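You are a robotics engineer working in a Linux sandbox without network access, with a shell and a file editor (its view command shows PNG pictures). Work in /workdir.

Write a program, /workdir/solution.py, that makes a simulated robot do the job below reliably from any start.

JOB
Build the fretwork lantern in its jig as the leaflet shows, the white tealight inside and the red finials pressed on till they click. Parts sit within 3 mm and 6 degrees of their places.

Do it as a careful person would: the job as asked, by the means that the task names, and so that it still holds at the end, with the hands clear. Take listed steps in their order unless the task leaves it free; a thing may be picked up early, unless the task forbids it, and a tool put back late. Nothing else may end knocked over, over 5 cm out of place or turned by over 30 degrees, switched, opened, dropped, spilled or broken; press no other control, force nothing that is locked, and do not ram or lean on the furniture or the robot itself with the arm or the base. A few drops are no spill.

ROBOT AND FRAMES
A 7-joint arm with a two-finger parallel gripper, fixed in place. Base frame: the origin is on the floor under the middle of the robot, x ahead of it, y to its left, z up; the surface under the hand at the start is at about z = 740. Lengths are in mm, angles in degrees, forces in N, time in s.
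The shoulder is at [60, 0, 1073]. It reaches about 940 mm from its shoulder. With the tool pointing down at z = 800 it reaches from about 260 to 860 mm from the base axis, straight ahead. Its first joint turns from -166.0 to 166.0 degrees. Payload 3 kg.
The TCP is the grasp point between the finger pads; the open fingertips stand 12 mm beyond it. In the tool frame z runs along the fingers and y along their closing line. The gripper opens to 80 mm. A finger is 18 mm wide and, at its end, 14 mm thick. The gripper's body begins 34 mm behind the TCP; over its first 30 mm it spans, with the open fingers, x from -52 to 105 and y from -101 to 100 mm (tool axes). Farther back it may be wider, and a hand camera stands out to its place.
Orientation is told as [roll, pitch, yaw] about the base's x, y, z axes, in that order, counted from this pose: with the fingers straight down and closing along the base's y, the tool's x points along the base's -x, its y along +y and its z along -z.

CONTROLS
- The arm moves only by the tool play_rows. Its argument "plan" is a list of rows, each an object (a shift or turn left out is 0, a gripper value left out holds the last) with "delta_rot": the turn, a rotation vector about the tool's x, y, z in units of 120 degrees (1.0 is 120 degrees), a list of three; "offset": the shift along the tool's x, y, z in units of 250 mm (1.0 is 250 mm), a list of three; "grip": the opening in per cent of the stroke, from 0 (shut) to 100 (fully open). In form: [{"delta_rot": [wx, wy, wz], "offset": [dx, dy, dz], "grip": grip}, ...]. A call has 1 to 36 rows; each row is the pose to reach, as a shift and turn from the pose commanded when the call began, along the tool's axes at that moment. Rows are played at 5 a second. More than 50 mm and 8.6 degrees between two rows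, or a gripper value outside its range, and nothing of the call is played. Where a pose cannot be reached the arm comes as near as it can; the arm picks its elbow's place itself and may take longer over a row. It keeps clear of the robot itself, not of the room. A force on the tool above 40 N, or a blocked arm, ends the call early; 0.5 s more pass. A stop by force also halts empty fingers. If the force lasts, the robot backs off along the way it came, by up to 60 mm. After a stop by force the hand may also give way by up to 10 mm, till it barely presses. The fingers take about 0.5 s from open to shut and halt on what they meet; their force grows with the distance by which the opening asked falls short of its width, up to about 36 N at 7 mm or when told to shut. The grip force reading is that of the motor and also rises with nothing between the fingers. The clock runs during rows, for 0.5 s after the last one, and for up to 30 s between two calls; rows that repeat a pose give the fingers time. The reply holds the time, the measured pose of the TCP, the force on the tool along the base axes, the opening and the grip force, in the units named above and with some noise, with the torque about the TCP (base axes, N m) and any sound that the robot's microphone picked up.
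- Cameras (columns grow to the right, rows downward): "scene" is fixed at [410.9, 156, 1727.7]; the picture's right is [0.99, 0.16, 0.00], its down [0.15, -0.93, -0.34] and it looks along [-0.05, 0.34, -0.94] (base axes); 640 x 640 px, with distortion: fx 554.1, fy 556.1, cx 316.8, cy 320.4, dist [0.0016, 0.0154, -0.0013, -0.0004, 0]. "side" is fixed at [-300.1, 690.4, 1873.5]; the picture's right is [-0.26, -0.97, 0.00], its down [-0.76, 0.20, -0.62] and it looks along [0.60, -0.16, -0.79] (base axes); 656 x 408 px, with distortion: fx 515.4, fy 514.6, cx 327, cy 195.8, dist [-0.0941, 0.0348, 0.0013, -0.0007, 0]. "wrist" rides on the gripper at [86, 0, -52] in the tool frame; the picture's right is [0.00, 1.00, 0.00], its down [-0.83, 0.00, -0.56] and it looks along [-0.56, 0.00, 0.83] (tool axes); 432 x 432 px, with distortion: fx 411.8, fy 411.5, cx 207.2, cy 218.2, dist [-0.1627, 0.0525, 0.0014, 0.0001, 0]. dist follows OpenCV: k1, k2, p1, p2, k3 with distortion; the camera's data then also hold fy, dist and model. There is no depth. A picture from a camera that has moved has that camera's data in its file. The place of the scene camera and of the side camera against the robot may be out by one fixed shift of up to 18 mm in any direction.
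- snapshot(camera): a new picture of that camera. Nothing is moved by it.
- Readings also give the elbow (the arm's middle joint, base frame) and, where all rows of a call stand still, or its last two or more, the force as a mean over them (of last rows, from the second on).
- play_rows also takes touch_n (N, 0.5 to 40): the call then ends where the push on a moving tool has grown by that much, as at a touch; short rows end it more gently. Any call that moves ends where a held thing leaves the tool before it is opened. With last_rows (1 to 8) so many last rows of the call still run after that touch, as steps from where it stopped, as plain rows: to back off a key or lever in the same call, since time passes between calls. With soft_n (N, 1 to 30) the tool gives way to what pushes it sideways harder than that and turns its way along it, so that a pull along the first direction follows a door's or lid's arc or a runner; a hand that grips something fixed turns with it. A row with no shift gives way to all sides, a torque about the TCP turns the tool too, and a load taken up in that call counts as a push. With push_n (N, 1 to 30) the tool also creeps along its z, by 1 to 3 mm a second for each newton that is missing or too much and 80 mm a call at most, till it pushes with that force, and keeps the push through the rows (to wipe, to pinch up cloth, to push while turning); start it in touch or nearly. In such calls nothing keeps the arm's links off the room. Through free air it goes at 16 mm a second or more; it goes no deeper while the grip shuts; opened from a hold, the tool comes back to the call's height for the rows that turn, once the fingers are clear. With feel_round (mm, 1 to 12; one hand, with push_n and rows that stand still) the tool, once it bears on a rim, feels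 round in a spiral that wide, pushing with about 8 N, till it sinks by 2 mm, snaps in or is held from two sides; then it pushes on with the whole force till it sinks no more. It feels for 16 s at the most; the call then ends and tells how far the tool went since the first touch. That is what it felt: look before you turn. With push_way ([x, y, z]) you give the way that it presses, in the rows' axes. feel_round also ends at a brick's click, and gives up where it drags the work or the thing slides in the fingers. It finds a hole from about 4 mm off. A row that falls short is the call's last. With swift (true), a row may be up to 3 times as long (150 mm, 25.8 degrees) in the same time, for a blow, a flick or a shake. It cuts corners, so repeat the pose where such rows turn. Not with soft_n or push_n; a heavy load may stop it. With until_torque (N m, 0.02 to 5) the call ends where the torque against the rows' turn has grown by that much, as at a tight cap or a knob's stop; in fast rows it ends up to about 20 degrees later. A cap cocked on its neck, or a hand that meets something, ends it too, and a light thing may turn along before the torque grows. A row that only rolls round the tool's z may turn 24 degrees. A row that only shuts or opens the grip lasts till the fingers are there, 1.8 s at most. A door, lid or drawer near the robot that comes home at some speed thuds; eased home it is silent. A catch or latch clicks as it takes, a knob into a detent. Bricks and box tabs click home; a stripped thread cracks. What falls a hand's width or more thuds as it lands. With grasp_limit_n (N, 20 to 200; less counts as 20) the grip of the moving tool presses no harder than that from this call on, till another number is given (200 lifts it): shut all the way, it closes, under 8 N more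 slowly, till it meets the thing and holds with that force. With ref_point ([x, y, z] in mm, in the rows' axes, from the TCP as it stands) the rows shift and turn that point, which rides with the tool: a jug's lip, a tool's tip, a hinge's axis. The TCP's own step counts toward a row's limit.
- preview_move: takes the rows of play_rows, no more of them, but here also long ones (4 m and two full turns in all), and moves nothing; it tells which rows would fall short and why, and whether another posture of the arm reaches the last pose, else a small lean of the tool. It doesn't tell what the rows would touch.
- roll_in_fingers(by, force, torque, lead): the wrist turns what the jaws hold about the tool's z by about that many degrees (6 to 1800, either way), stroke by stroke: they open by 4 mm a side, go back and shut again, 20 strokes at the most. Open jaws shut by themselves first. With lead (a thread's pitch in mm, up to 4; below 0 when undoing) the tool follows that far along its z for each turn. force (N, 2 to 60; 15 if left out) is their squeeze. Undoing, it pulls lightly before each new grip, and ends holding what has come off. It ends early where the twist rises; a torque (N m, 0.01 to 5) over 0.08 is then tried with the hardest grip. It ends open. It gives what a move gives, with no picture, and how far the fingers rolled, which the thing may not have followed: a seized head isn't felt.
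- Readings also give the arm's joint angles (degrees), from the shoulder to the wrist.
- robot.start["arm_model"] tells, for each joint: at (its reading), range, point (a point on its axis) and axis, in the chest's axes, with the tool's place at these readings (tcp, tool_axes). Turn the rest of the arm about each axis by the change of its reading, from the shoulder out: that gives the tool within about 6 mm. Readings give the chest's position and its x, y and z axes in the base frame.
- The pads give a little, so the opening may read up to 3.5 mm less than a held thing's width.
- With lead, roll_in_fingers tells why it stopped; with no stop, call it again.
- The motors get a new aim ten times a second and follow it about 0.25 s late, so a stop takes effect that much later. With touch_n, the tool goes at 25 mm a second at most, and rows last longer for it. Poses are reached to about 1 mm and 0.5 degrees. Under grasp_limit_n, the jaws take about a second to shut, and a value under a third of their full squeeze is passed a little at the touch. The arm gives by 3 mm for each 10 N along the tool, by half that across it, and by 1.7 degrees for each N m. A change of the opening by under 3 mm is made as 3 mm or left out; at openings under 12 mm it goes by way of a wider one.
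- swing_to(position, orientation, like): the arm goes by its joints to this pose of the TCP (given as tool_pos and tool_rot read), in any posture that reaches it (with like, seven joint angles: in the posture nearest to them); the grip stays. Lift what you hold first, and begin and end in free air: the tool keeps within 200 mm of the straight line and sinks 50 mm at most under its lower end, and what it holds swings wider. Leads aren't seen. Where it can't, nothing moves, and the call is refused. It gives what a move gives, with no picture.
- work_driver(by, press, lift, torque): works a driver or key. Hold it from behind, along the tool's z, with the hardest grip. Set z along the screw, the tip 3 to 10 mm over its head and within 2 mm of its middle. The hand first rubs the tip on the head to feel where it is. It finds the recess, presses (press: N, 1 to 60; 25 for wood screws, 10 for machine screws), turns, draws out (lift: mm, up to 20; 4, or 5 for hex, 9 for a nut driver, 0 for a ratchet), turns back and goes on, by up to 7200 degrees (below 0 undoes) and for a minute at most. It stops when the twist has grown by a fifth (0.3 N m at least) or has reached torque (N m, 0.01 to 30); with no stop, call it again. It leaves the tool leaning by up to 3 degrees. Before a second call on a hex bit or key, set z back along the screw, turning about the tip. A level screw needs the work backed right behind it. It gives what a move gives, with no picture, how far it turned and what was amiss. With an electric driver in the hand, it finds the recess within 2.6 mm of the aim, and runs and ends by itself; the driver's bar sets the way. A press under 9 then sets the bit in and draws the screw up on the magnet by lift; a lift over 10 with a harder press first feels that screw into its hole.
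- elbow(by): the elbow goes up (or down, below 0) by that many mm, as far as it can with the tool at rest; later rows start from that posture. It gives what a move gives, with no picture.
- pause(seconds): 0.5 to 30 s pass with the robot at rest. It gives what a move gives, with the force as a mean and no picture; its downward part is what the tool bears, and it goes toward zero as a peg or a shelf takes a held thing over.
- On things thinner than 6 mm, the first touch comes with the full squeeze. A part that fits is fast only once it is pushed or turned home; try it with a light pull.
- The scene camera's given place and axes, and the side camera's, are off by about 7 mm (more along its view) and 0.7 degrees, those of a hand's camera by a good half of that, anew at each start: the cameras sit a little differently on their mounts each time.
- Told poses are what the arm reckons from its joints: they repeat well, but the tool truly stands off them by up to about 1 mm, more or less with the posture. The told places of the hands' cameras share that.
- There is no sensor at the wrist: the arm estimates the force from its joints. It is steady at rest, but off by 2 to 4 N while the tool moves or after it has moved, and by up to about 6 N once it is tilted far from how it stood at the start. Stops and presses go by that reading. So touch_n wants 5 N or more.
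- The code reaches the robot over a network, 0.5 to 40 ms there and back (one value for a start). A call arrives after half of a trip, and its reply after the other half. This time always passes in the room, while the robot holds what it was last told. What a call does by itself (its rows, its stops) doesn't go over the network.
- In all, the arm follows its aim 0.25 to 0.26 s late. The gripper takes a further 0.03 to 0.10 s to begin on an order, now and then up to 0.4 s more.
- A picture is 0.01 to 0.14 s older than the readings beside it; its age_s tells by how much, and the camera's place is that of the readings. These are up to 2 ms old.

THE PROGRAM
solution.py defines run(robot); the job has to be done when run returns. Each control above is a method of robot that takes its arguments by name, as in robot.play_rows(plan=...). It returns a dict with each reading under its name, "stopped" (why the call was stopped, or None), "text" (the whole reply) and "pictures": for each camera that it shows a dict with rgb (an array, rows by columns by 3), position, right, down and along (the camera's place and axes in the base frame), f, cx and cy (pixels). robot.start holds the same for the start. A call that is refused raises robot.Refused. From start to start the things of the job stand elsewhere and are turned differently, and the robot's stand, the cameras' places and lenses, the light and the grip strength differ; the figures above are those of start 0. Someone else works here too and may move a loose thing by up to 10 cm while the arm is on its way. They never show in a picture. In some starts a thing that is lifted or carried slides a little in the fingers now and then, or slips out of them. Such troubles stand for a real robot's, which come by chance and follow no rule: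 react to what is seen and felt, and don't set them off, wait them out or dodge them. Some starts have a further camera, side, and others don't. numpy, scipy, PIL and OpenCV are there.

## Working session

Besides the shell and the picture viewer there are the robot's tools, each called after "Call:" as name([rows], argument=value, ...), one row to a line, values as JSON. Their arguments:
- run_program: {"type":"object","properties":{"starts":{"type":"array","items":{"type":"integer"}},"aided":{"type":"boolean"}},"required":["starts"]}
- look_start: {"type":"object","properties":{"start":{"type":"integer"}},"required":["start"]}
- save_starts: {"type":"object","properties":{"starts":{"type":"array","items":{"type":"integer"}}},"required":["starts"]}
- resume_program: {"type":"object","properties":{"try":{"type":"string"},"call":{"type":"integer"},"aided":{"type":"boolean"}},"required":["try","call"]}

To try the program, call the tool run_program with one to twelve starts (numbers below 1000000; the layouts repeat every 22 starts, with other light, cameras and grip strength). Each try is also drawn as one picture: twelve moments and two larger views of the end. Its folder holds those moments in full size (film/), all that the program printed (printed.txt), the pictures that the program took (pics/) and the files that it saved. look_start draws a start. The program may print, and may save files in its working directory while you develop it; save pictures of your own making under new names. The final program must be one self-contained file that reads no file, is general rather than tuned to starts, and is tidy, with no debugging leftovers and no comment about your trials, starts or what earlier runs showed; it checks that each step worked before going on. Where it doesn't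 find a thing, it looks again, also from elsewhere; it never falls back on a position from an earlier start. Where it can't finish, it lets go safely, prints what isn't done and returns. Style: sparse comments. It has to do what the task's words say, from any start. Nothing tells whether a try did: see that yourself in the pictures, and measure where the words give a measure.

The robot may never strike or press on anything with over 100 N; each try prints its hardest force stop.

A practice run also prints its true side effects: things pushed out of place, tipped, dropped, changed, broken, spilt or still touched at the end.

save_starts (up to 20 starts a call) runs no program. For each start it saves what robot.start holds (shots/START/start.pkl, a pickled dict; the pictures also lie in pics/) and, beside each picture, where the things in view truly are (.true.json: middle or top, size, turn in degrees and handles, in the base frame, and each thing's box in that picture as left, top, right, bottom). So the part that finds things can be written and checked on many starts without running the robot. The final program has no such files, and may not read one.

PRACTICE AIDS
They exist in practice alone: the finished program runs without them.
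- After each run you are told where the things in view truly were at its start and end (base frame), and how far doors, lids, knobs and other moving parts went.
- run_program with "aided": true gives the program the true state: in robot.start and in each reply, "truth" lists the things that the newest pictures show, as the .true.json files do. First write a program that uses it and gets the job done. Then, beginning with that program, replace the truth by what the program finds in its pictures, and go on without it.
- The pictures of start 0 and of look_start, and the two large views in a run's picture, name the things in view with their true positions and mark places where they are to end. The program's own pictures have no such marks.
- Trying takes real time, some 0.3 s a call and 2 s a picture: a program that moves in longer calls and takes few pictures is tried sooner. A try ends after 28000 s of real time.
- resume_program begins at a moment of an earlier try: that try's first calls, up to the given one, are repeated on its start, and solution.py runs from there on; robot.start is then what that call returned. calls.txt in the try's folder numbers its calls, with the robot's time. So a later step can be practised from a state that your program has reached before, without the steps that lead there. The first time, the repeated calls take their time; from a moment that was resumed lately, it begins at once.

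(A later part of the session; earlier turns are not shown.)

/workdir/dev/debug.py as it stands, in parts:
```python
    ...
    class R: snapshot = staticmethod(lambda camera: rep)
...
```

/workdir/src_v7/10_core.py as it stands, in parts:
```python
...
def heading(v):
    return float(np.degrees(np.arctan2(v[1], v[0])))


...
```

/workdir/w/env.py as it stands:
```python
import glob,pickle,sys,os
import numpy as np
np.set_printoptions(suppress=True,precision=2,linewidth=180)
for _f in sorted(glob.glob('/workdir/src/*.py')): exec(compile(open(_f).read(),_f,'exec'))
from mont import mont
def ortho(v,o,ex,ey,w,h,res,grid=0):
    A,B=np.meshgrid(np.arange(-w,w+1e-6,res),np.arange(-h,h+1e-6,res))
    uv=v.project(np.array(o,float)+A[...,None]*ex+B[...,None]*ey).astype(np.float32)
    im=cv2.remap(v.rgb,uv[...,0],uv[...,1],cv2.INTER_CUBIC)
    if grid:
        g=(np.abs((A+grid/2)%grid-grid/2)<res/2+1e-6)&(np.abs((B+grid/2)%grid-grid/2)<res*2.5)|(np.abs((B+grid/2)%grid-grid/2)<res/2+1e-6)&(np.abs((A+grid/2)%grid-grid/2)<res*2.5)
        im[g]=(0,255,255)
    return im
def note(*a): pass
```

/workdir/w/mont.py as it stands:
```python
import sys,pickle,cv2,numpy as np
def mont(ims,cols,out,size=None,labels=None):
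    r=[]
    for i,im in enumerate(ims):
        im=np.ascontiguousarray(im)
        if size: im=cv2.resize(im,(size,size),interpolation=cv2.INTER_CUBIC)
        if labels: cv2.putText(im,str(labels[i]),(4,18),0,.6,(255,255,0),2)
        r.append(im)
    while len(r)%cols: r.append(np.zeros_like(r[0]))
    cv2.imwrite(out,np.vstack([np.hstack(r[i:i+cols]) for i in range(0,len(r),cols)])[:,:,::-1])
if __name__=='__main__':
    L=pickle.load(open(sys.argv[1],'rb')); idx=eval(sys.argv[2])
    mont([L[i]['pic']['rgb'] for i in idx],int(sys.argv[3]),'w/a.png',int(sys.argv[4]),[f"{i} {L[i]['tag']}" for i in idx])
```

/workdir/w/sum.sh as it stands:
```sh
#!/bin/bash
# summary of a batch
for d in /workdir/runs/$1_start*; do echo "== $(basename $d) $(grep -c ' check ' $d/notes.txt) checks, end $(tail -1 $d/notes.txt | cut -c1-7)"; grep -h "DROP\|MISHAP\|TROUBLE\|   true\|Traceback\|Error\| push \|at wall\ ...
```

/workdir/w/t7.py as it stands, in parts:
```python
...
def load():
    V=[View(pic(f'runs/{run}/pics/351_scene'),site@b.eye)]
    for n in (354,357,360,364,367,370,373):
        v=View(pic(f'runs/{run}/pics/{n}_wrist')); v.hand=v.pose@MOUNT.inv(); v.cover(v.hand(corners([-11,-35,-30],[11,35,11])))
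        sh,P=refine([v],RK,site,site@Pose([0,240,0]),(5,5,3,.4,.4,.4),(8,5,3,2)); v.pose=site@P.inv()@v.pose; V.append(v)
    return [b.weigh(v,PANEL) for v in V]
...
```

Call:
run_program(starts=[14,19,10,7], aided=true)

```text
start 14: the program ran to its end; ended at 716 s after 559 calls; force stops 0; side effects: none; picture: runs/036_start14/film.png
truly, at the start (base frame, mm): white tealight middle [654.0, -201.0, 748.0], turned 60.0 degrees; lantern roof middle [510.0, -214.0, 755.0], turned 60.0 degrees; grooved post middle [581.0, 160.0, 815.0], turned -90.0 degrees; fretwork panel middle [581.0, 280.0, 794.0], turned -90.0 degrees; grooved post middle [637.0, 160.0, 815.0], turned 0.0 degrees; fretwork panel middle [637.0, 280.0, 794.0], turned -90.0 degrees; grooved post middle [693.0, 160.0, 815.0], turned 0.0 degrees; fretwork panel middle [693.0, 280.0, 794.0], turned -90.0 degrees; grooved post middle [749.0, 160.0, 815.0], turned -90.0 degrees; fretwork panel middle [749.0, 280.0, 794.0], turned -90.0 degrees; red finial middle [810.0, -414.0, 750.0], turned 155.0 degrees; red finial middle [890.0, -135.0, 750.0], turned -96.0 degrees; red finial middle [533.0, 64.0, 750.0], turned -172.0 degrees; red finial middle [820.0, -298.0, 750.0], turned 112.0 degrees; lantern base middle [665.0, -10.0, 751.0], turned -90.0 degrees
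truly, at the end (base frame, mm): white tealight middle [665.0, -10.0, 763.0], turned 82.0 degrees; lantern roof middle [665.0, -9.0, 877.0], turned 90.0 degrees; grooved post middle [618.0, 39.0, 814.0], turned -91.0 degrees; fretwork panel middle [666.0, 38.0, 812.0], turned 180.0 degrees; grooved post middle [714.0, 38.0, 814.0], turned 180.0 degrees; fretwork panel middle [617.0, -9.0, 812.0], turned -91.0 degrees; grooved post middle [617.0, -57.0, 814.0], turned -1.0 degrees; fretwork panel middle [713.0, -10.0, 812.0], turned -90.0 degrees; grooved post middle [713.0, -58.0, 815.0], turned 91.0 degrees; fretwork panel middle [665.0, -58.0, 812.0], turned 180.0 degrees; red finial middle [617.0, -57.0, 885.0], turned -149.0 degrees; red finial middle [713.0, -58.0, 885.0], turned -73.0 degrees; red finial middle [618.0, 39.0, 885.0], turned 125.0 degrees; red finial middle [714.0, 38.0, 885.0], turned 105.0 degrees
clock 715.9 real 405 MB 226

start 19: the program ran to its end; ended at 741 s after 568 calls; force stops 0; side effects: none; picture: runs/036_start19/film.png
truly, at the start (base frame, mm): white tealight middle [697.0, 468.0, 748.0], turned -148.0 degrees; lantern roof middle [396.0, 355.0, 755.0], turned 93.0 degrees; grooved post middle [298.0, 595.0, 815.0], turned -45.0 degrees; fretwork panel middle [213.0, 680.0, 794.0], turned -45.0 degrees; grooved post middle [337.0, 634.0, 815.0], turned 45.0 degrees; fretwork panel middle [252.0, 719.0, 794.0], turned -45.0 degrees; grooved post middle [377.0, 674.0, 815.0], turned 45.0 degrees; fretwork panel middle [292.0, 759.0, 794.0], turned -45.0 degrees; grooved post middle [416.0, 713.0, 815.0], turned -45.0 degrees; fretwork panel middle [332.0, 798.0, 794.0], turned -45.0 degrees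; red finial middle [605.0, 484.0, 750.0], turned 174.0 degrees; red finial middle [488.0, 699.0, 750.0], turned 10.0 degrees; red finial middle [587.0, 577.0, 750.0], turned 93.0 degrees; red finial middle [586.0, 266.0, 750.0], turned -124.0 degrees
truly, at the end (base frame, mm): white tealight middle [477.0, 533.0, 763.0], turned -115.0 degrees; lantern roof middle [477.0, 534.0, 877.0], turned 135.0 degrees; grooved post middle [409.0, 534.0, 815.0], turned -46.0 degrees; fretwork panel middle [444.0, 568.0, 812.0], turned -135.0 degrees; grooved post middle [477.0, 602.0, 814.0], turned -135.0 degrees; fretwork panel middle [443.0, 500.0, 812.0], turned -45.0 degrees; grooved post middle [477.0, 466.0, 814.0], turned 45.0 degrees; fretwork panel middle [511.0, 568.0, 812.0], turned -45.0 degrees; grooved post middle [545.0, 534.0, 815.0], turned 135.0 degrees; fretwork panel middle [511.0, 501.0, 812.0], turned 45.0 degrees; red finial middle [409.0, 534.0, 885.0], turned -158.0 degrees; red finial middle [477.0, 466.0, 885.0], turned -42.0 degrees; red finial middle [545.0, 534.0, 885.0], turned -65.0 degrees; red finial middle [477.0, 602.0, 885.0], turned -52.0 degrees
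clock 741.1 real 433 MB 236

start 10: the program ran to its end; ended at 733 s after 585 calls; force stops 0; side effects: none; picture: runs/036_start10/film.png
truly, at the start (base frame, mm): white tealight middle [782.0, -217.0, 748.0], turned 121.0 degrees; lantern roof middle [438.0, -166.0, 755.0], turned 178.0 degrees; grooved post middle [581.0, 110.0, 815.0], turned -90.0 degrees; fretwork panel middle [581.0, 230.0, 794.0], turned -90.0 degrees; grooved post middle [637.0, 110.0, 815.0], turned 0.0 degrees; fretwork panel middle [637.0, 230.0, 794.0], turned -90.0 degrees; grooved post middle [693.0, 110.0, 815.0], turned 0.0 degrees; fretwork panel middle [693.0, 230.0, 794.0], turned -90.0 degrees; grooved post middle [749.0, 110.0, 815.0], turned -90.0 degrees; fretwork panel middle [749.0, 230.0, 794.0], turned -90.0 degrees; red finial middle [604.0, -175.0, 750.0], turned 29.0 degrees; red finial middle [764.0, 44.0, 750.0], turned 178.0 degrees; red finial middle [563.0, -375.0, 750.0], turned 77.0 degrees; red finial middle [551.0, -211.0, 750.0], turned 137.0 degrees
truly, at the end (base frame, mm): white tealight middle [666.0, -59.0, 763.0], turned 140.0 degrees; lantern roof middle [666.0, -59.0, 877.0], turned -180.0 degrees; grooved post middle [618.0, -12.0, 815.0], turned -90.0 degrees; fretwork panel middle [666.0, -12.0, 812.0], turned 180.0 degrees; grooved post middle [713.0, -12.0, 814.0], turned 179.0 degrees; fretwork panel middle [617.0, -60.0, 812.0], turned -90.0 degrees; grooved post middle [618.0, -108.0, 814.0], turned 1.0 degrees; fretwork panel middle [713.0, -60.0, 812.0], turned -90.0 degrees; grooved post middle [714.0, -108.0, 815.0], turned 90.0 degrees; fretwork panel middle [666.0, -108.0, 812.0], turned -180.0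 degrees; red finial middle [618.0, -12.0, 885.0], turned 119.0 degrees; red finial middle [713.0, -12.0, 885.0], turned 126.0 degrees; red finial middle [618.0, -108.0, 885.0], turned -86.0 degrees; red finial middle [714.0, -108.0, 885.0], turned -75.0 degrees
clock 733.3 real 415 MB 239

start 7: the program ran to its end; ended at 716 s after 561 calls; force stops 0; side effects: none; picture: runs/036_start7/film.png
truly, at the start (base frame, mm): white tealight middle [702.0, -378.0, 748.0], turned 68.0 degrees; lantern roof middle [430.0, -162.0, 755.0], turned 3.0 degrees; grooved post middle [581.0, 110.0, 815.0], turned -90.0 degrees; fretwork panel middle [581.0, 230.0, 794.0], turned -90.0 degrees; grooved post middle [637.0, 110.0, 815.0], turned 0.0 degrees; fretwork panel middle [637.0, 230.0, 794.0], turned -90.0 degrees; grooved post middle [693.0, 110.0, 815.0], turned 0.0 degrees; fretwork panel middle [693.0, 230.0, 794.0], turned -90.0 degrees; grooved post middle [749.0, 110.0, 815.0], turned -90.0 degrees; fretwork panel middle [749.0, 230.0, 794.0], turned -90.0 degrees; red finial middle [655.0, -224.0, 750.0], turned 65.0 degrees; red finial middle [790.0, 52.0, 750.0], turned 34.0 degrees; red finial middle [539.0, -426.0, 750.0], turned 59.0 degrees; red finial middle [773.0, -141.0, 750.0], turned -12.0 degrees; lantern base middle [665.0, -60.0, 751.0], turned -90.0 degrees
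truly, at the end (base frame, mm): white tealight middle [665.0, -60.0, 763.0], turned 101.0 degrees; lantern roof middle [665.0, -60.0, 877.0], turned 0.0 degrees; grooved post middle [617.0, -12.0, 815.0], turned -90.0 degrees; fretwork panel middle [665.0, -12.0, 812.0], turned 180.0 degrees; grooved post middle [713.0, -12.0, 814.0], turned -180.0 degrees; fretwork panel middle [617.0, -60.0, 812.0], turned -90.0 degrees; grooved post middle [617.0, -108.0, 814.0], turned 0.0 degrees; fretwork panel middle [713.0, -61.0, 812.0], turned -90.0 degrees; grooved post middle [713.0, -108.0, 815.0], turned 90.0 degrees; fretwork panel middle [665.0, -108.0, 812.0], turned 180.0 degrees; red finial middle [617.0, -12.0, 885.0], turned 124.0 degrees; red finial middle [617.0, -108.0, 885.0], turned -118.0 degrees; red finial middle [713.0, -12.0, 885.0], turned 108.0 degrees; red finial middle [713.0, -108.0, 885.0], turned -109.0 degrees
clock 715.5 real 403 MB 244
```

```bash
cd /workdir && for d in runs/036_start*; do echo == $d; grep -h "comb\|MISHAP\|shut in" $d/notes.txt | cut -c1-220; done; w/sum.sh 036
```

```text
== runs/036_start10
comb ['finial', 'finial'] 102.8
combed [] 122.6 [array([-115., -154.,   10.]), array([-105., -319.,   10.]), array([100., 105.,  10.]), array([ -62., -116.,   10.])]
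comb ['finial'] 240.1
combed [] 261.6 [array([-115., -154.,   10.]), array([-105., -319.,   10.]), array([100., 105.,  10.]), array([ -61., -116.,   10.])]
comb ['finial'] 393.7
combed [] 414.2 [array([-115., -154.,   10.]), array([-105., -319.,   10.]), array([100., 105.,  10.]), array([ -62., -116.,   10.])]
comb ['finial'] 450.2
combed [] 455.7 [array([-115., -154.,   10.]), array([-105., -319.,   10.]), array([100., 105.,  10.]), array([ -65., -118.,   11.])]
== runs/036_start14
comb ['finial', 'finial'] 97.4
combed [] 106.6 [array([ 157., -290.,   10.]), array([ 147., -407.,   10.]), array([ 226., -126.,   10.]), array([-127.,   74.,   10.])]
 106.6 #24 shut in finial [ 147.16 -406.5     9.8 ] z 1028.1 F [1.1 0.2 0.1] 
 141.8 #27 shut in finial [ 225.85 -126.04    9.8 ] z 823.5 F [ 0.8  1.8 -0.5] 
comb ['finial'] 297.6
combed [] 306.3 [array([-210.,  -42.,   10.]), array([-210.,   82.,   10.]), array([ 157., -290.,   10.]), array([-128.,   73.,   10.])]
comb ['finial'] 442.3
combed [] 451.0 [array([-210.,  -42.,   10.]), array([-210.,   82.,   10.]), array([ 157., -290.,   10.]), array([-127.,   74.,   10.])]
comb ['finial'] 489.5
combed [] 496.5 [array([-210.,  -42.,   10.]), array([-210.,   82.,   10.]), array([ 157., -290.,   10.]), array([-127.,   74.,   10.])]
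== runs/036_start19
comb ['finial', 'finial'] 103.3
combed [] 109.0 [array([124., 108.,  10.]), array([-113., -266.,   10.]), array([107., -48.,  10.]), array([  55., -127.,   10.])]
 109.0 #22 shut in finial [123.54 108.21   9.8 ] z 1028.8 F [ 0.6 -1.  -0.3] 
 109.0 #22 shut in finial [106.79 -48.42   9.8 ] z 1028.8 F [ 0.6 -1.  -0.3] 
 172.0 #31 shut in finial [123.54 108.21   9.8 ] z 919.0 F [1.2 0.2 2. ] 
comb ['finial'] 285.5
combed [] 291.5 [array([-210.,   79.,   10.]), array([-113., -266.,   10.]), array([-211., -199.,   10.]), array([  55., -127.,   10.])]
comb ['finial'] 442.0
combed [] 447.3 [array([-210.,   79.,   10.]), array([-113., -266.,   10.]), array([-211., -199.,   10.]), array([  55., -127.,   10.])]
comb [] 484.2
combed [] 484.2 [array([-210.,   79.,   10.]), array([-113., -266.,   10.]), array([-211., -199.,   10.]), array([  55., -127.,   10.])]
 543.3 #97 MISHAP  the held thing left the tool; the commanded pose is now the measured one z 885.3 F [-1.1  0.9  0.8] STOP
== runs/036_start7
  87.5 #17 MISHAP  the held thing left the tool; the commanded pose is now the measured one z 811.4 F [1.3 5.1 2.5] STOP
comb ['finial', 'finial'] 125.6
combed [] 130.6 [array([125., 112.,  10.]), array([-126., -369.,   10.]), array([107., -81.,  10.]), array([ -11., -165.,   10.])]
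 130.6 #28 shut in finial [125.13 111.93   9.8 ] z 1027.9 F [ 1.4 -1.1  1.5] 
 161.1 #31 shut in finial [107.45 -81.16   9.8 ] z 820.1 F [-0.2  0.2  1. ] 
comb ['finial'] 296.1
combed [] 301.3 [array([-174.,   39.,   10.]), array([-141., -239.,   10.]), array([-126., -369.,   10.]), array([ -11., -165.,   10.])]
comb ['finial'] 436.5
combed [] 441.3 [array([-174.,   39.,   10.]), array([-141., -239.,   10.]), array([-126., -369.,   10.]), array([ -11., -165.,   10.])]
comb ['finial'] 477.2
combed [] 481.7 [array([-174.,   39.,   10.]), array([-141., -239.,   10.]), array([-126., -369.,   10.]), array([ -11., -166.,   10.])]
 624.4 #116 MISHAP  the finial is not between the fingers z 756.4 F [-1.5  0.8  0.1] 
== 036_start10 14 checks, end  728.2 

== 036_start14 14 checks, end  710.7 

== 036_start19 14 checks, end  736.6 
 311.6 #57 REFUSED [ 64.5 61.6 1.1 34.9 22.5 73.3 105. ] [ 47.35 55.54 0.14 38.35 0.96 108| 543.3 #97 MISHAP the held thing left the tool|

== 036_start7 14 checks, end  710.3 
 87.5 #17 MISHAP the held thing left the tool| 624.4 #116 MISHAP the finial is not between the fingers|
```

```bash
cd /workdir && grep -n -B4 -A3 "REFUSED" runs/036_start19/notes.txt | cut -c1-330; echo; grep -n -B8 -A16 "not between" runs/036_start7/notes.txt | cut -c1-260
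```

```text
63- 302.0 #55 spot panel 1.00 moved [-0.09  0.47  0.  ] 0.1 site [ 84.27 290.4    4.  ] ('true', array([0.04, 0.16, 0.02]))
64- 308.0 #55 grip panel 3.5 F 34.8 [ 0.3 -1.8  1.2] err [-0.26  0.18  0.13  0.02 -0.08 -0.01] rot [  0.  24. -45.] q [ 65.  74.   1.  37.  24.  62. 100.]
65- 308.0 #56 look panel w 3.5 [ 4.9 -0.  48.8] 0
66- 309.2 #57 look panel w 3.5 [ 5.2  0.2 49.6] 0
67: 311.6 #57 REFUSED  [ 64.5  61.6   1.1  34.9  22.5  73.3 105. ] [ 47.35  55.54   0.14  38.35   0.96 108.53   2.63] it found no way there; nothing moved z 1013.9 F [ 1.5 -0.1  2. ] 
68- 327.0 #58 look panel w 3.5 [ 4.   1.1 49.3] 0
69- 336.7 #58 lowered panel [ 0.02  0.71 -1.85] z 863.3 F [ 0.8 -0.9  0.6] 
70- 336.7 #59 look panel w 3.5 [ 3.8  0.9 49.2] 0

141- 590.0 #113 slip  0.0 65.53950676130206 65.53950676130206 [65.54 27.32 23.05 28.48 21.31] z 929.8 F [-0.5 -2.2  2.6] 
142- 595.1 #113 lowered finial [-0.34  0.47 -2.23] z 886.9 F [-0.3 -0.9  4.7] 
143- 595.1 #114 look finial w 18.9 [-4.9 -0.2  4.2] 0
144- 610.9    >> stopped in row 30: the force on the tool changed by as much as was asked; the commanded po {} snap z 909.3 F [-0.9 -0.2  5.4] w 0.0
145- 610.9 #114 press finial snap [1.82 0.69 0.65] z 909.3 F [-0.9 -0.2  5.4] STOP
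146- 612.5 #115 check finial 0.83 [ 0.15 -0.36 -0.65]
147- 617.1 #116 spot finial 0.91 moved [ 0.68  0.62 -0.  ] 0.4 site [  -9.46 -175.93    9.8 ] ('true', array([0.55, 0.67, 0.57]))
148- 624.4 #116 grip finial 0.0 F 32.0 [-1.5  0.8  0.1] err [ 0.34 -0.14 -0.82 -0.38  0.1   0.12] rot [  0.  24. -86.] q [-30.  48.   5.  94.  22.  52.  44.]
149: 624.4 #116 MISHAP  the finial is not between the fingers z 756.4 F [-1.5  0.8  0.1] 
150- 624.4 #117 let go  z 756.4 F [-1.5  0.8  0.1] 
151- 639.7 #119 spot finial 0.99 moved [ 1.    1.28 -0.  ] 3.9 site [  10.72 -128.39    9.8 ] ('true', array([0.09, 1.22, 0.57]))
152- 646.7 #119 grip finial 18.2 F 41.9 [0.4 0.4 1.1] err [ 0.22 -0.23 -0.32  0.13  0.1   0.12] rot [ -0. -12.  93.] q [ -21.   45.    3.  100.   14.   40. -122.]
153- 646.7 #120 look finial w 18.2 [-0.3  0.3  5. ] 89
154- 647.8 #121 look finial w 18.2 [-0.8  0.1  5.2] 89
155- 664.6 #122 spot finial 0.97 moved [ 0.53  2.   -0.  ] 6.6 site [-148.31 -229.16    9.8 ] ('true', array([ 0.85, -1.61,  0.57]))
156- 671.3 #122 grip finial 18.5 F 42.6 [0.2 0.7 1. ] err [-0.29 -0.09 -0.13 -0.08  0.    0.1 ] rot [  0.  32. -52.] q [-35.  46.  -0.  98.  10.  68.  10.]
157- 671.3 #123 look finial w 18.5 [-3.8 -0.2  3.3] 90
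158- 672.5 #124 look finial w 18.5 [-4.3 -0.6  4.1] 90
159- 684.6 #125 look finial w 18.2 [-4.2 -0.2  4.7] 2
160- 684.6 #126 slip  0.0 56.28298902542788 56.28298902542788 [56.28 21.39 44.75 32.1  28.6 ] z 928.9 F [ 1.3 -1.7  2.2] 
161- 690.5 #126 lowered finial [ 0.14 -0.39 -0.66] z 888.3 F [ 1.2 -0.6  3.8] 
162- 690.5 #127 look finial w 18.2 [-3.3 -0.5  4. ] 2
163- 708.7    >> stopped in row 27: the force on the tool changed by as much as was asked; the commanded po {} snap z 909.1 F [0.  1.1 0.8] w 0.0
164- 708.7 #127 press finial snap [1.98 1.01 0.51] z 909.1 F [0.  1.1 0.8] STOP
165- 710.3 #128 check finial 0.83 [ 0.41 -0.6   0.09]
```

```bash
cd /workdir && cat > w/t14.py <<'E'
from env import *
D=pickle.load(open('runs/036_start7/log.pkl','rb')); L=D['log']
for i in (116,119):
    for n in L[i]['notes']:
        if n[0]=='spot': p,R=n[2][1]; print(i,n[0],p.round(),R[:,2].round(2),round(heading(R[:,2])))
ims=[cv2.resize(L[i]['pic']['rgb'],(432,432)) for i in (116,117,118,119)]
cv2.imwrite('w/m.png',np.vstack([np.hstack(ims[:2]),np.hstack(ims[2:])])[...,::-1])
E
python3 w/t14.py; grep -h "not between" runs/03[0-6]*/notes.txt | wc -l; grep -l "not between" runs/0*/notes.txt
```

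```text
116 spot [ 655. -236.  749.] [-0.07  1.    0.  ] 94
119 spot [ 675. -188.  749.] [-0.14  0.99 -0.  ] 98
3
runs/014_start6/notes.txt
runs/014_start7/notes.txt
runs/015_start13/notes.txt
runs/015_start16/notes.txt
runs/015_start9/notes.txt
runs/017_start3/notes.txt
runs/019_start5/notes.txt
runs/022_start27/notes.txt
runs/022_start29/notes.txt
runs/025_start37/notes.txt
runs/032_start71/notes.txt
runs/036_start7/notes.txt
```

View /workdir/w/m.png

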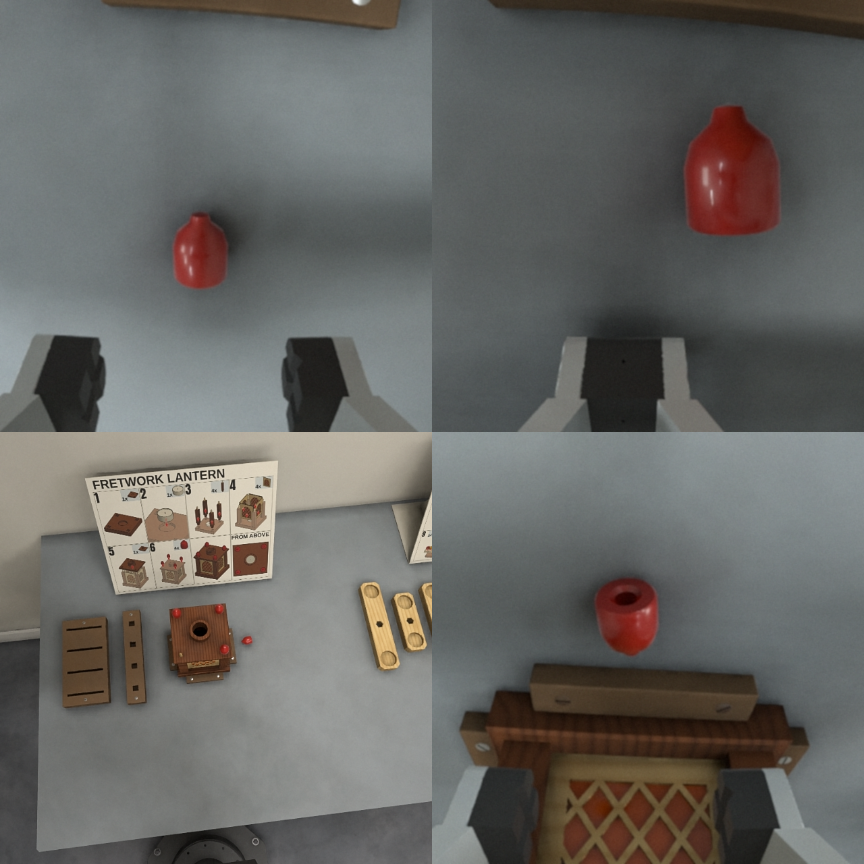

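```bash
cd /workdir && ./mk final && cp solution.py final_v4.py && grep -n "note\|sys\.\|pickle\|open(" solution.py; python3 -m pyflakes solution.py
```

```text
1683 solution.py
python3.13: No module named pyflakes
```

Call:
run_program(starts=[103,104,105,106,108,109,110,111,120,124,129,146])

```text
start 103: the program ran to its end; ended at 699 s after 449 calls; force stops 0; side effects: none; picture: runs/037_start103/film.png
truly, at the start (base frame, mm): white tealight middle [682.0, -180.0, 748.0], turned 43.0 degrees; lantern roof middle [483.0, -147.0, 755.0], turned 171.0 degrees; grooved post middle [581.0, 160.0, 815.0], turned -90.0 degrees; fretwork panel middle [581.0, 280.0, 794.0], turned -90.0 degrees; grooved post middle [637.0, 160.0, 815.0], turned 0.0 degrees; fretwork panel middle [637.0, 280.0, 794.0], turned -90.0 degrees; grooved post middle [693.0, 160.0, 815.0], turned 0.0 degrees; fretwork panel middle [693.0, 280.0, 794.0], turned -90.0 degrees; grooved post middle [749.0, 160.0, 815.0], turned -90.0 degrees; fretwork panel middle [749.0, 280.0, 794.0], turned -90.0 degrees; red finial middle [810.0, 221.0, 750.0], turned -119.0 degrees; red finial middle [803.0, -189.0, 750.0], turned 99.0 degrees; red finial middle [649.0, -318.0, 750.0], turned 28.0 degrees; red finial middle [577.0, -252.0, 750.0], turned -111.0 degrees; lantern base middle [665.0, -10.0, 751.0], turned -90.0 degrees
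truly, at the end (base frame, mm): white tealight middle [665.0, -10.0, 763.0], turned 63.0 degrees; lantern roof middle [665.0, -9.0, 877.0], turned 180.0 degrees; grooved post middle [617.0, 39.0, 815.0], turned -90.0 degrees; fretwork panel middle [666.0, 39.0, 812.0], turned 180.0 degrees; grooved post middle [713.0, 38.0, 814.0], turned 180.0 degrees; fretwork panel middle [617.0, -10.0, 812.0], turned -90.0 degrees; grooved post middle [617.0, -57.0, 814.0], turned 0.0 degrees; fretwork panel middle [713.0, -10.0, 812.0], turned -90.0 degrees; grooved post middle [713.0, -58.0, 815.0], turned 90.0 degrees; fretwork panel middle [665.0, -57.0, 812.0], turned 180.0 degrees; red finial middle [618.0, 39.0, 885.0], turned 130.0 degrees; red finial middle [713.0, 38.0, 885.0], turned 141.0 degrees; red finial middle [713.0, -58.0, 885.0], turned -74.0 degrees; red finial middle [617.0, -57.0, 885.0], turned -91.0 degrees

start 104: the program ran to its end; ended at 764 s after 511 calls; force stops 0; side effects: none; picture: runs/037_start104/film.png
truly, at the start (base frame, mm): white tealight middle [536.0, 8.0, 748.0], turned 157.0 degrees; lantern roof middle [573.0, -121.0, 755.0], turned 22.0 degrees; grooved post middle [581.0, 260.0, 815.0], turned -90.0 degrees; fretwork panel middle [581.0, 380.0, 794.0], turned -90.0 degrees; grooved post middle [637.0, 260.0, 815.0], turned 0.0 degrees; fretwork panel middle [637.0, 380.0, 794.0], turned -90.0 degrees; grooved post middle [693.0, 260.0, 815.0], turned 0.0 degrees; fretwork panel middle [693.0, 380.0, 794.0], turned -90.0 degrees; grooved post middle [749.0, 260.0, 815.0], turned -90.0 degrees; fretwork panel middle [749.0, 380.0, 794.0], turned -90.0 degrees; red finial middle [778.0, -240.0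, 750.0], turned 73.0 degrees; red finial middle [802.0, 80.0, 750.0], turned 168.0 degrees; red finial middle [692.0, -38.0, 750.0], turned 135.0 degrees; red finial middle [739.0, -37.0, 750.0], turned 123.0 degrees; lantern base middle [665.0, 90.0, 751.0], turned -90.0 degrees
truly, at the end (base frame, mm): white tealight middle [665.0, 90.0, 763.0], turned 178.0 degrees; lantern roof middle [665.0, 91.0, 877.0], turned 0.0 degrees; grooved post middle [617.0, 138.0, 815.0], turned -89.0 degrees; fretwork panel middle [665.0, 139.0, 812.0], turned 180.0 degrees; grooved post middle [713.0, 139.0, 814.0], turned -180.0 degrees; fretwork panel middle [617.0, 90.0, 812.0], turned -90.0 degrees; grooved post middle [617.0, 42.0, 814.0], turned 0.0 degrees; fretwork panel middle [713.0, 90.0, 812.0], turned -90.0 degrees; grooved post middle [713.0, 43.0, 815.0], turned 91.0 degrees; fretwork panel middle [666.0, 42.0, 812.0], turned -180.0 degrees; red finial middle [617.0, 138.0, 885.0], turned 152.0 degrees; red finial middle [617.0, 42.0, 885.0], turned -31.0 degrees; red finial middle [713.0, 43.0, 885.0], turned -72.0 degrees; red finial middle [713.0, 139.0, 885.0], turned 116.0 degrees

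start 105: the program ran to its end; ended at 732 s after 480 calls; force stops 0; side effects: none; picture: runs/037_start105/film.png
truly, at the start (base frame, mm): white tealight middle [631.0, -303.0, 748.0], turned -126.0 degrees; lantern roof middle [473.0, -32.0, 755.0], turned -163.0 degrees; grooved post middle [581.0, 210.0, 815.0], turned -90.0 degrees; fretwork panel middle [581.0, 330.0, 794.0], turned -90.0 degrees; grooved post middle [637.0, 210.0, 815.0], turned 0.0 degrees; fretwork panel middle [637.0, 330.0, 794.0], turned -90.0 degrees; grooved post middle [693.0, 210.0, 815.0], turned 0.0 degrees; fretwork panel middle [693.0, 330.0, 794.0], turned -90.0 degrees; grooved post middle [749.0, 210.0, 815.0], turned -90.0 degrees; fretwork panel middle [749.0, 330.0, 794.0], turned -90.0 degrees; red finial middle [653.0, -123.0, 750.0], turned 36.0 degrees; red finial middle [794.0, -12.0, 750.0], turned 38.0 degrees; red finial middle [790.0, -163.0, 750.0], turned 76.0 degrees; red finial middle [877.0, -278.0, 750.0], turned -34.0 degrees; lantern base middle [665.0, 40.0, 751.0], turned -90.0 degrees
truly, at the end (base frame, mm): white tealight middle [665.0, 40.0, 763.0], turned -101.0 degrees; lantern roof middle [665.0, 41.0, 877.0], turned -180.0 degrees; grooved post middle [617.0, 88.0, 815.0], turned -90.0 degrees; fretwork panel middle [666.0, 89.0, 812.0], turned -180.0 degrees; grooved post middle [713.0, 89.0, 814.0], turned -180.0 degrees; fretwork panel middle [617.0, 40.0, 812.0], turned -90.0 degrees; grooved post middle [617.0, -8.0, 814.0], turned 0.0 degrees; fretwork panel middle [713.0, 40.0, 812.0], turned -90.0 degrees; grooved post middle [713.0, -8.0, 815.0], turned 90.0 degrees; fretwork panel middle [666.0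, -8.0, 812.0], turned -180.0 degrees; red finial middle [713.0, 89.0, 885.0], turned 85.0 degrees; red finial middle [617.0, -8.0, 885.0], turned -74.0 degrees; red finial middle [617.0, 88.0, 885.0], turned 137.0 degrees; red finial middle [713.0, -8.0, 885.0], turned -72.0 degrees

start 106: the program ran to its end; ended at 946 s after 571 calls; force stops 0; side effects: none; picture: runs/037_start106/film.png
truly, at the start (base frame, mm): white tealight middle [798.0, -177.0, 748.0], turned 65.0 degrees; lantern roof middle [412.0, -222.0, 755.0], turned -176.0 degrees; grooved post middle [581.0, 110.0, 815.0], turned -90.0 degrees; fretwork panel middle [581.0, 230.0, 794.0], turned -90.0 degrees; grooved post middle [637.0, 110.0, 815.0], turned 0.0 degrees; fretwork panel middle [637.0, 230.0, 794.0], turned -90.0 degrees; grooved post middle [693.0, 110.0, 815.0], turned 0.0 degrees; fretwork panel middle [693.0, 230.0, 794.0], turned -90.0 degrees; grooved post middle [749.0, 110.0, 815.0], turned -90.0 degrees; fretwork panel middle [749.0, 230.0, 794.0], turned -90.0 degrees; red finial middle [797.0, -454.0, 750.0], turned -17.0 degrees; red finial middle [648.0, -353.0, 750.0], turned -58.0 degrees; red finial middle [636.0, -222.0, 750.0], turned -108.0 degrees; red finial middle [723.0, -424.0, 750.0], turned -146.0 degrees
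truly, at the end (base frame, mm): white tealight middle [666.0, -60.0, 763.0], turned 63.0 degrees; lantern roof middle [665.0, -60.0, 877.0], turned -180.0 degrees; grooved post middle [617.0, -12.0, 814.0], turned -90.0 degrees; fretwork panel middle [666.0, -12.0, 812.0], turned -180.0 degrees; grooved post middle [713.0, -11.0, 814.0], turned -180.0 degrees; fretwork panel middle [617.0, -60.0, 812.0], turned -90.0 degrees; grooved post middle [618.0, -108.0, 814.0], turned 0.0 degrees; fretwork panel middle [714.0, -60.0, 812.0], turned -90.0 degrees; grooved post middle [714.0, -108.0, 814.0], turned 90.0 degrees; fretwork panel middle [666.0, -108.0, 812.0], turned -180.0 degrees; red finial middle [617.0, -12.0, 885.0], turned 84.0 degrees; red finial middle [714.0, -108.0, 885.0], turned -79.0 degrees; red finial middle [618.0, -108.0, 885.0], turned -81.0 degrees; red finial middle [713.0, -11.0, 885.0], turned 91.0 degrees

start 108: the program ran to its end; ended at 709 s after 463 calls; force stops 0; side effects: none; picture: runs/037_start108/film.png
truly, at the start (base frame, mm): white tealight middle [858.0, 358.0, 748.0], turned 159.0 degrees; lantern roof middle [601.0, 216.0, 755.0], turned -148.0 degrees; grooved post middle [368.0, 524.0, 815.0], turned -45.0 degrees; fretwork panel middle [284.0, 609.0, 794.0], turned -45.0 degrees; grooved post middle [408.0, 564.0, 815.0], turned 45.0 degrees; fretwork panel middle [323.0, 648.0, 794.0], turned -45.0 degrees; grooved post middle [448.0, 603.0, 815.0], turned 45.0 degrees; fretwork panel middle [363.0, 688.0, 794.0], turned -45.0 degrees; grooved post middle [487.0, 643.0, 815.0], turned -45.0 degrees; fretwork panel middle [402.0, 728.0, 794.0], turned -45.0 degrees; red finial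 middle [412.0, 343.0, 750.0], turned 51.0 degrees; red finial middle [688.0, 469.0, 750.0], turned 145.0 degrees; red finial middle [673.0, 367.0, 750.0], turned -58.0 degrees; red finial middle [485.0, 353.0, 750.0], turned 32.0 degrees
truly, at the end (base frame, mm): white tealight middle [549.0, 463.0, 763.0], turned -43.0 degrees; lantern roof middle [548.0, 463.0, 877.0], turned -135.0 degrees; grooved post middle [480.0, 463.0, 814.0], turned -45.0 degrees; fretwork panel middle [515.0, 497.0, 812.0], turned -135.0 degrees; grooved post middle [548.0, 531.0, 814.0], turned -134.0 degrees; fretwork panel middle [515.0, 429.0, 812.0], turned -45.0 degrees; grooved post middle [549.0, 395.0, 814.0], turned 45.0 degrees; fretwork panel middle [583.0, 497.0, 812.0], turned -45.0 degrees; grooved post middle [616.0, 463.0, 814.0], turned 135.0 degrees; fretwork panel middle [583.0, 429.0, 812.0], turned -135.0 degrees; red finial middle [480.0, 463.0, 885.0], turned -164.0 degrees; red finial middle [548.0, 531.0, 885.0], turned 149.0 degrees; red finial middle [549.0, 395.0, 885.0], turned -30.0 degrees; red finial middle [616.0, 463.0, 885.0], turned -61.0 degrees

start 109: the program ran to its end; ended at 622 s after 423 calls; force stops 0; side effects: none; picture: runs/037_start109/film.png
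truly, at the start (base frame, mm): white tealight middle [284.0, -530.0, 748.0], turned 150.0 degrees; lantern roof middle [332.0, -683.0, 755.0], turned -124.0 degrees; grooved post middle [489.0, -333.0, 815.0], turned -135.0 degrees; fretwork panel middle [573.0, -248.0, 794.0], turned -135.0 degrees; grooved post middle [528.0, -373.0, 815.0], turned -45.0 degrees; fretwork panel middle [613.0, -288.0, 794.0], turned -135.0 degrees; grooved post middle [568.0, -412.0, 815.0], turned -45.0 degrees; fretwork panel middle [653.0, -327.0, 794.0], turned -135.0 degrees; grooved post middle [607.0, -452.0, 815.0], turned -135.0 degrees; fretwork panel middle [692.0, -367.0, 794.0], turned -135.0 degrees; red finial middle [133.0, -769.0, 750.0], turned 18.0 degrees; red finial middle [222.0, -638.0, 750.0], turned 12.0 degrees; red finial middle [182.0, -524.0, 750.0], turned 138.0 degrees; red finial middle [250.0, -811.0, 750.0], turned 56.0 degrees
truly, at the end (base frame, mm): white tealight middle [428.0, -512.0, 763.0], turned 157.0 degrees; lantern roof middle [428.0, -512.0, 877.0], turned -135.0 degrees; grooved post middle [428.0, -444.0, 814.0], turned -135.0 degrees; fretwork panel middle [462.0, -479.0, 812.0], turned 135.0 degrees; grooved post middle [496.0, -512.0, 814.0], turned 134.0 degrees; fretwork panel middle [394.0, -479.0, 812.0], turned -135.0 degrees; grooved post middle [360.0, -512.0, 814.0], turned -45.0 degrees; fretwork panel middle [461.0, -546.0, 812.0], turned -135.0 degrees; grooved post middle [428.0, -580.0, 814.0], turned 45.0 degrees; fretwork panel middle [394.0, -547.0, 812.0], turned 135.0 degrees; red finial middle [496.0, -512.0, 885.0], turned 65.0 degrees; red finial middle [428.0, -444.0, 885.0], turned 76.0 degrees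; red finial middle [360.0, -512.0, 885.0], turned -167.0 degrees; red finial middle [428.0, -580.0, 885.0], turned -121.0 degrees

start 110: the program ran to its end; ended at 800 s after 507 calls; force stops 0; side effects: none; picture: runs/037_start110/film.png
truly, at the start (base frame, mm): white tealight middle [694.0, 299.0, 748.0], turned 72.0 degrees; lantern roof middle [386.0, 349.0, 755.0], turned -155.0 degrees; grooved post middle [298.0, 595.0, 815.0], turned -45.0 degrees; fretwork panel middle [213.0, 680.0, 794.0], turned -45.0 degrees; grooved post middle [337.0, 634.0, 815.0], turned 45.0 degrees; fretwork panel middle [252.0, 719.0, 794.0], turned -45.0 degrees; grooved post middle [377.0, 674.0, 815.0], turned 45.0 degrees; fretwork panel middle [292.0, 759.0, 794.0], turned -45.0 degrees; grooved post middle [416.0, 713.0, 815.0], turned -45.0 degrees; fretwork panel middle [332.0, 798.0, 794.0], turned -45.0 degrees; red finial middle [506.0, 663.0, 750.0], turned -91.0 degrees; red finial middle [727.0, 419.0, 750.0], turned -39.0 degrees; red finial middle [694.0, 491.0, 750.0], turned 142.0 degrees; red finial middle [746.0, 456.0, 750.0], turned 116.0 degrees
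truly, at the end (base frame, mm): white tealight middle [478.0, 533.0, 763.0], turned 86.0 degrees; lantern roof middle [477.0, 534.0, 877.0], turned -135.0 degrees; grooved post middle [410.0, 533.0, 815.0], turned -44.0 degrees; fretwork panel middle [444.0, 568.0, 812.0], turned -135.0 degrees; grooved post middle [477.0, 602.0, 814.0], turned -135.0 degrees; fretwork panel middle [443.0, 500.0, 812.0], turned -45.0 degrees; grooved post middle [478.0, 466.0, 814.0], turned 46.0 degrees; fretwork panel middle [511.0, 568.0, 812.0], turned -45.0 degrees; grooved post middle [545.0, 534.0, 815.0], turned 136.0 degrees; fretwork panel middle [512.0, 500.0, 812.0], turned 46.0 degrees; red finial middle [478.0, 466.0, 885.0], turned -46.0 degrees; red finial middle [477.0, 602.0, 885.0], turned 164.0 degrees; red finial middle [545.0, 534.0, 885.0], turned -29.0 degrees; red finial middle [410.0, 533.0, 885.0], turned 163.0 degrees

start 111: the program ran to its end; ended at 669 s after 455 calls; force stops 0; side effects: none; picture: runs/037_start111/film.png
truly, at the start (base frame, mm): white tealight middle [808.0, -306.0, 748.0], turned 159.0 degrees; lantern roof middle [690.0, -169.0, 755.0], turned -110.0 degrees; grooved post middle [581.0, 210.0, 815.0], turned -90.0 degrees; fretwork panel middle [581.0, 330.0, 794.0], turned -90.0 degrees; grooved post middle [637.0, 210.0, 815.0], turned 0.0 degrees; fretwork panel middle [637.0, 330.0, 794.0], turned -90.0 degrees; grooved post middle [693.0, 210.0, 815.0], turned 0.0 degrees; fretwork panel middle [693.0, 330.0, 794.0], turned -90.0 degrees; grooved post middle [749.0, 210.0, 815.0], turned -90.0 degrees; fretwork panel middle [749.0, 330.0, 794.0], turned -90.0 degrees; red finial middle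 [524.0, 137.0, 750.0], turned -105.0 degrees; red finial middle [475.0, 81.0, 750.0], turned 159.0 degrees; red finial middle [442.0, -27.0, 750.0], turned 1.0 degrees; red finial middle [527.0, -160.0, 750.0], turned 42.0 degrees; lantern base middle [665.0, 40.0, 751.0], turned -90.0 degrees
truly, at the end (base frame, mm): white tealight middle [665.0, 41.0, 763.0], turned 171.0 degrees; lantern roof middle [665.0, 40.0, 877.0], turned -90.0 degrees; grooved post middle [617.0, 88.0, 815.0], turned -90.0 degrees; fretwork panel middle [666.0, 88.0, 812.0], turned -180.0 degrees; grooved post middle [713.0, 88.0, 814.0], turned -180.0 degrees; fretwork panel middle [617.0, 40.0, 812.0], turned -90.0 degrees; grooved post middle [618.0, -8.0, 814.0], turned 0.0 degrees; fretwork panel middle [713.0, 40.0, 812.0], turned -90.0 degrees; grooved post middle [713.0, -8.0, 815.0], turned 90.0 degrees; fretwork panel middle [666.0, -8.0, 812.0], turned 180.0 degrees; red finial middle [617.0, 88.0, 885.0], turned 101.0 degrees; red finial middle [713.0, 88.0, 885.0], turned -3.0 degrees; red finial middle [618.0, -8.0, 885.0], turned -122.0 degrees; red finial middle [713.0, -8.0, 885.0], turned -93.0 degrees

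start 120: the program ran to its end; ended at 785 s after 504 calls; force stops 0; side effects: none; picture: runs/037_start120/film.png
truly, at the start (base frame, mm): white tealight middle [782.0, -217.0, 748.0], turned 121.0 degrees; lantern roof middle [438.0, -166.0, 755.0], turned 178.0 degrees; grooved post middle [581.0, 110.0, 815.0], turned -90.0 degrees; fretwork panel middle [581.0, 230.0, 794.0], turned -90.0 degrees; grooved post middle [637.0, 110.0, 815.0], turned 0.0 degrees; fretwork panel middle [637.0, 230.0, 794.0], turned -90.0 degrees; grooved post middle [693.0, 110.0, 815.0], turned 0.0 degrees; fretwork panel middle [693.0, 230.0, 794.0], turned -90.0 degrees; grooved post middle [749.0, 110.0, 815.0], turned -90.0 degrees; fretwork panel middle [749.0, 230.0, 794.0], turned -90.0 degrees; red finial middle [604.0, -175.0, 750.0], turned 29.0 degrees; red finial middle [764.0, 44.0, 750.0], turned 178.0 degrees; red finial middle [563.0, -375.0, 750.0], turned 77.0 degrees; red finial middle [551.0, -211.0, 750.0], turned 137.0 degrees; lantern base middle [665.0, -60.0, 751.0], turned -90.0 degrees
truly, at the end (base frame, mm): white tealight middle [665.0, -60.0, 763.0], turned 135.0 degrees; lantern roof middle [665.0, -60.0, 877.0], turned 180.0 degrees; grooved post middle [618.0, -11.0, 815.0], turned -90.0 degrees; fretwork panel middle [666.0, -11.0, 812.0], turned 180.0 degrees; grooved post middle [714.0, -12.0, 814.0], turned 180.0 degrees; fretwork panel middle [617.0, -59.0, 812.0], turned -90.0 degrees; grooved post middle [617.0, -107.0, 814.0], turned 0.0 degrees; fretwork panel middle [713.0, -60.0, 812.0], turned -90.0 degrees; grooved post middle [713.0, -108.0, 814.0], turned 91.0 degrees; fretwork panel middle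 [665.0, -108.0, 812.0], turned 180.0 degrees; red finial middle [713.0, -108.0, 885.0], turned -110.0 degrees; red finial middle [714.0, -12.0, 885.0], turned 86.0 degrees; red finial middle [617.0, -107.0, 885.0], turned -88.0 degrees; red finial middle [618.0, -12.0, 885.0], turned 129.0 degrees

start 124: the program ran to its end; ended at 721 s after 464 calls; force stops 0; side effects: none; picture: runs/037_start124/film.png
truly, at the start (base frame, mm): white tealight middle [654.0, -201.0, 748.0], turned 60.0 degrees; lantern roof middle [510.0, -214.0, 755.0], turned 60.0 degrees; grooved post middle [581.0, 160.0, 815.0], turned -90.0 degrees; fretwork panel middle [581.0, 280.0, 794.0], turned -90.0 degrees; grooved post middle [637.0, 160.0, 815.0], turned 0.0 degrees; fretwork panel middle [637.0, 280.0, 794.0], turned -90.0 degrees; grooved post middle [693.0, 160.0, 815.0], turned 0.0 degrees; fretwork panel middle [693.0, 280.0, 794.0], turned -90.0 degrees; grooved post middle [749.0, 160.0, 815.0], turned -90.0 degrees; fretwork panel middle [749.0, 280.0, 794.0], turned -90.0 degrees; red finial middle [810.0, -414.0, 750.0], turned 155.0 degrees; red finial middle [890.0, -135.0, 750.0], turned -96.0 degrees; red finial middle [533.0, 64.0, 750.0], turned -172.0 degrees; red finial middle [820.0, -298.0, 750.0], turned 112.0 degrees; lantern base middle [665.0, -10.0, 751.0], turned -90.0 degrees
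truly, at the end (base frame, mm): white tealight middle [665.0, -10.0, 763.0], turned 90.0 degrees; lantern roof middle [665.0, -10.0, 877.0], turned 90.0 degrees; grooved post middle [617.0, 38.0, 814.0], turned -90.0 degrees; fretwork panel middle [666.0, 38.0, 812.0], turned 180.0 degrees; grooved post middle [713.0, 38.0, 814.0], turned 180.0 degrees; fretwork panel middle [617.0, -10.0, 812.0], turned -90.0 degrees; grooved post middle [617.0, -58.0, 814.0], turned 0.0 degrees; fretwork panel middle [713.0, -11.0, 812.0], turned -90.0 degrees; grooved post middle [713.0, -58.0, 814.0], turned 90.0 degrees; fretwork panel middle [666.0, -58.0, 812.0], turned 180.0 degrees; red finial middle [617.0, -58.0, 885.0], turned -119.0 degrees; red finial middle [713.0, -58.0, 885.0], turned -74.0 degrees; red finial middle [617.0, 38.0, 885.0], turned 123.0 degrees; red finial middle [713.0, 38.0, 885.0], turned 101.0 degrees

start 129: the program ran to its end; ended at 769 s after 490 calls; force stops 0; side effects: none; picture: runs/037_start129/film.png
truly, at the start (base frame, mm): white tealight middle [697.0, 468.0, 748.0], turned -148.0 degrees; lantern roof middle [396.0, 355.0, 755.0], turned 93.0 degrees; grooved post middle [298.0, 595.0, 815.0], turned -45.0 degrees; fretwork panel middle [213.0, 680.0, 794.0], turned -45.0 degrees; grooved post middle [337.0, 634.0, 815.0], turned 45.0 degrees; fretwork panel middle [252.0, 719.0, 794.0], turned -45.0 degrees; grooved post middle [377.0, 674.0, 815.0], turned 45.0 degrees; fretwork panel middle [292.0, 759.0, 794.0], turned -45.0 degrees; grooved post middle [416.0, 713.0, 815.0], turned -45.0 degrees; fretwork panel middle [332.0, 798.0, 794.0], turned -45.0 degrees; red finial middle [605.0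, 484.0, 750.0], turned 174.0 degrees; red finial middle [488.0, 699.0, 750.0], turned 10.0 degrees; red finial middle [587.0, 577.0, 750.0], turned 93.0 degrees; red finial middle [586.0, 266.0, 750.0], turned -124.0 degrees; lantern base middle [477.0, 534.0, 751.0], turned -45.0 degrees
truly, at the end (base frame, mm): white tealight middle [478.0, 534.0, 763.0], turned -127.0 degrees; lantern roof middle [477.0, 535.0, 877.0], turned 135.0 degrees; grooved post middle [410.0, 535.0, 815.0], turned -46.0 degrees; fretwork panel middle [444.0, 569.0, 812.0], turned -135.0 degrees; grooved post middle [478.0, 602.0, 814.0], turned -135.0 degrees; fretwork panel middle [443.0, 500.0, 812.0], turned -45.0 degrees; grooved post middle [477.0, 467.0, 814.0], turned 45.0 degrees; fretwork panel middle [511.0, 567.0, 812.0], turned -45.0 degrees; grooved post middle [545.0, 534.0, 815.0], turned 135.0 degrees; fretwork panel middle [512.0, 500.0, 812.0], turned 45.0 degrees; red finial middle [410.0, 535.0, 885.0], turned -164.0 degrees; red finial middle [478.0, 602.0, 885.0], turned -157.0 degrees; red finial middle [477.0, 467.0, 885.0], turned 52.0 degrees; red finial middle [545.0, 534.0, 885.0], turned -19.0 degrees

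start 146: the program ran to its end; ended at 690 s after 443 calls; force stops 0; side effects: none; picture: runs/037_start146/film.png
truly, at the start (base frame, mm): white tealight middle [654.0, -201.0, 748.0], turned 60.0 degrees; lantern roof middle [510.0, -214.0, 755.0], turned 60.0 degrees; grooved post middle [581.0, 160.0, 815.0], turned -90.0 degrees; fretwork panel middle [581.0, 280.0, 794.0], turned -90.0 degrees; grooved post middle [637.0, 160.0, 815.0], turned 0.0 degrees; fretwork panel middle [637.0, 280.0, 794.0], turned -90.0 degrees; grooved post middle [693.0, 160.0, 815.0], turned 0.0 degrees; fretwork panel middle [693.0, 280.0, 794.0], turned -90.0 degrees; grooved post middle [749.0, 160.0, 815.0], turned -90.0 degrees; fretwork panel middle [749.0, 280.0, 794.0], turned -90.0 degrees; red finial middle [811.0, -414.0, 750.0], turned 155.0 degrees; red finial middle [891.0, -135.0, 750.0], turned -96.0 degrees; red finial middle [533.0, 64.0, 750.0], turned -172.0 degrees; red finial middle [820.0, -298.0, 750.0], turned 112.0 degrees; lantern base middle [665.0, -10.0, 751.0], turned -90.0 degrees
truly, at the end (base frame, mm): white tealight middle [665.0, -10.0, 763.0], turned 63.0 degrees; lantern roof middle [665.0, -9.0, 877.0], turned 90.0 degrees; grooved post middle [618.0, 39.0, 814.0], turned -90.0 degrees; fretwork panel middle [666.0, 38.0, 812.0], turned 180.0 degrees; grooved post middle [714.0, 39.0, 814.0], turned 180.0 degrees; fretwork panel middle [617.0, -10.0, 812.0], turned -90.0 degrees; grooved post middle [617.0, -57.0, 814.0], turned 0.0 degrees; fretwork panel middle [713.0, -9.0, 812.0], turned -90.0 degrees; grooved post middle [713.0, -57.0, 815.0], turned 90.0 degrees; fretwork panel middle [666.0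, -57.0, 812.0], turned 180.0 degrees; red finial middle [714.0, 39.0, 885.0], turned 89.0 degrees; red finial middle [713.0, -57.0, 885.0], turned -105.0 degrees; red finial middle [617.0, -57.0, 885.0], turned -147.0 degrees; red finial middle [618.0, 39.0, 885.0], turned 100.0 degrees
```

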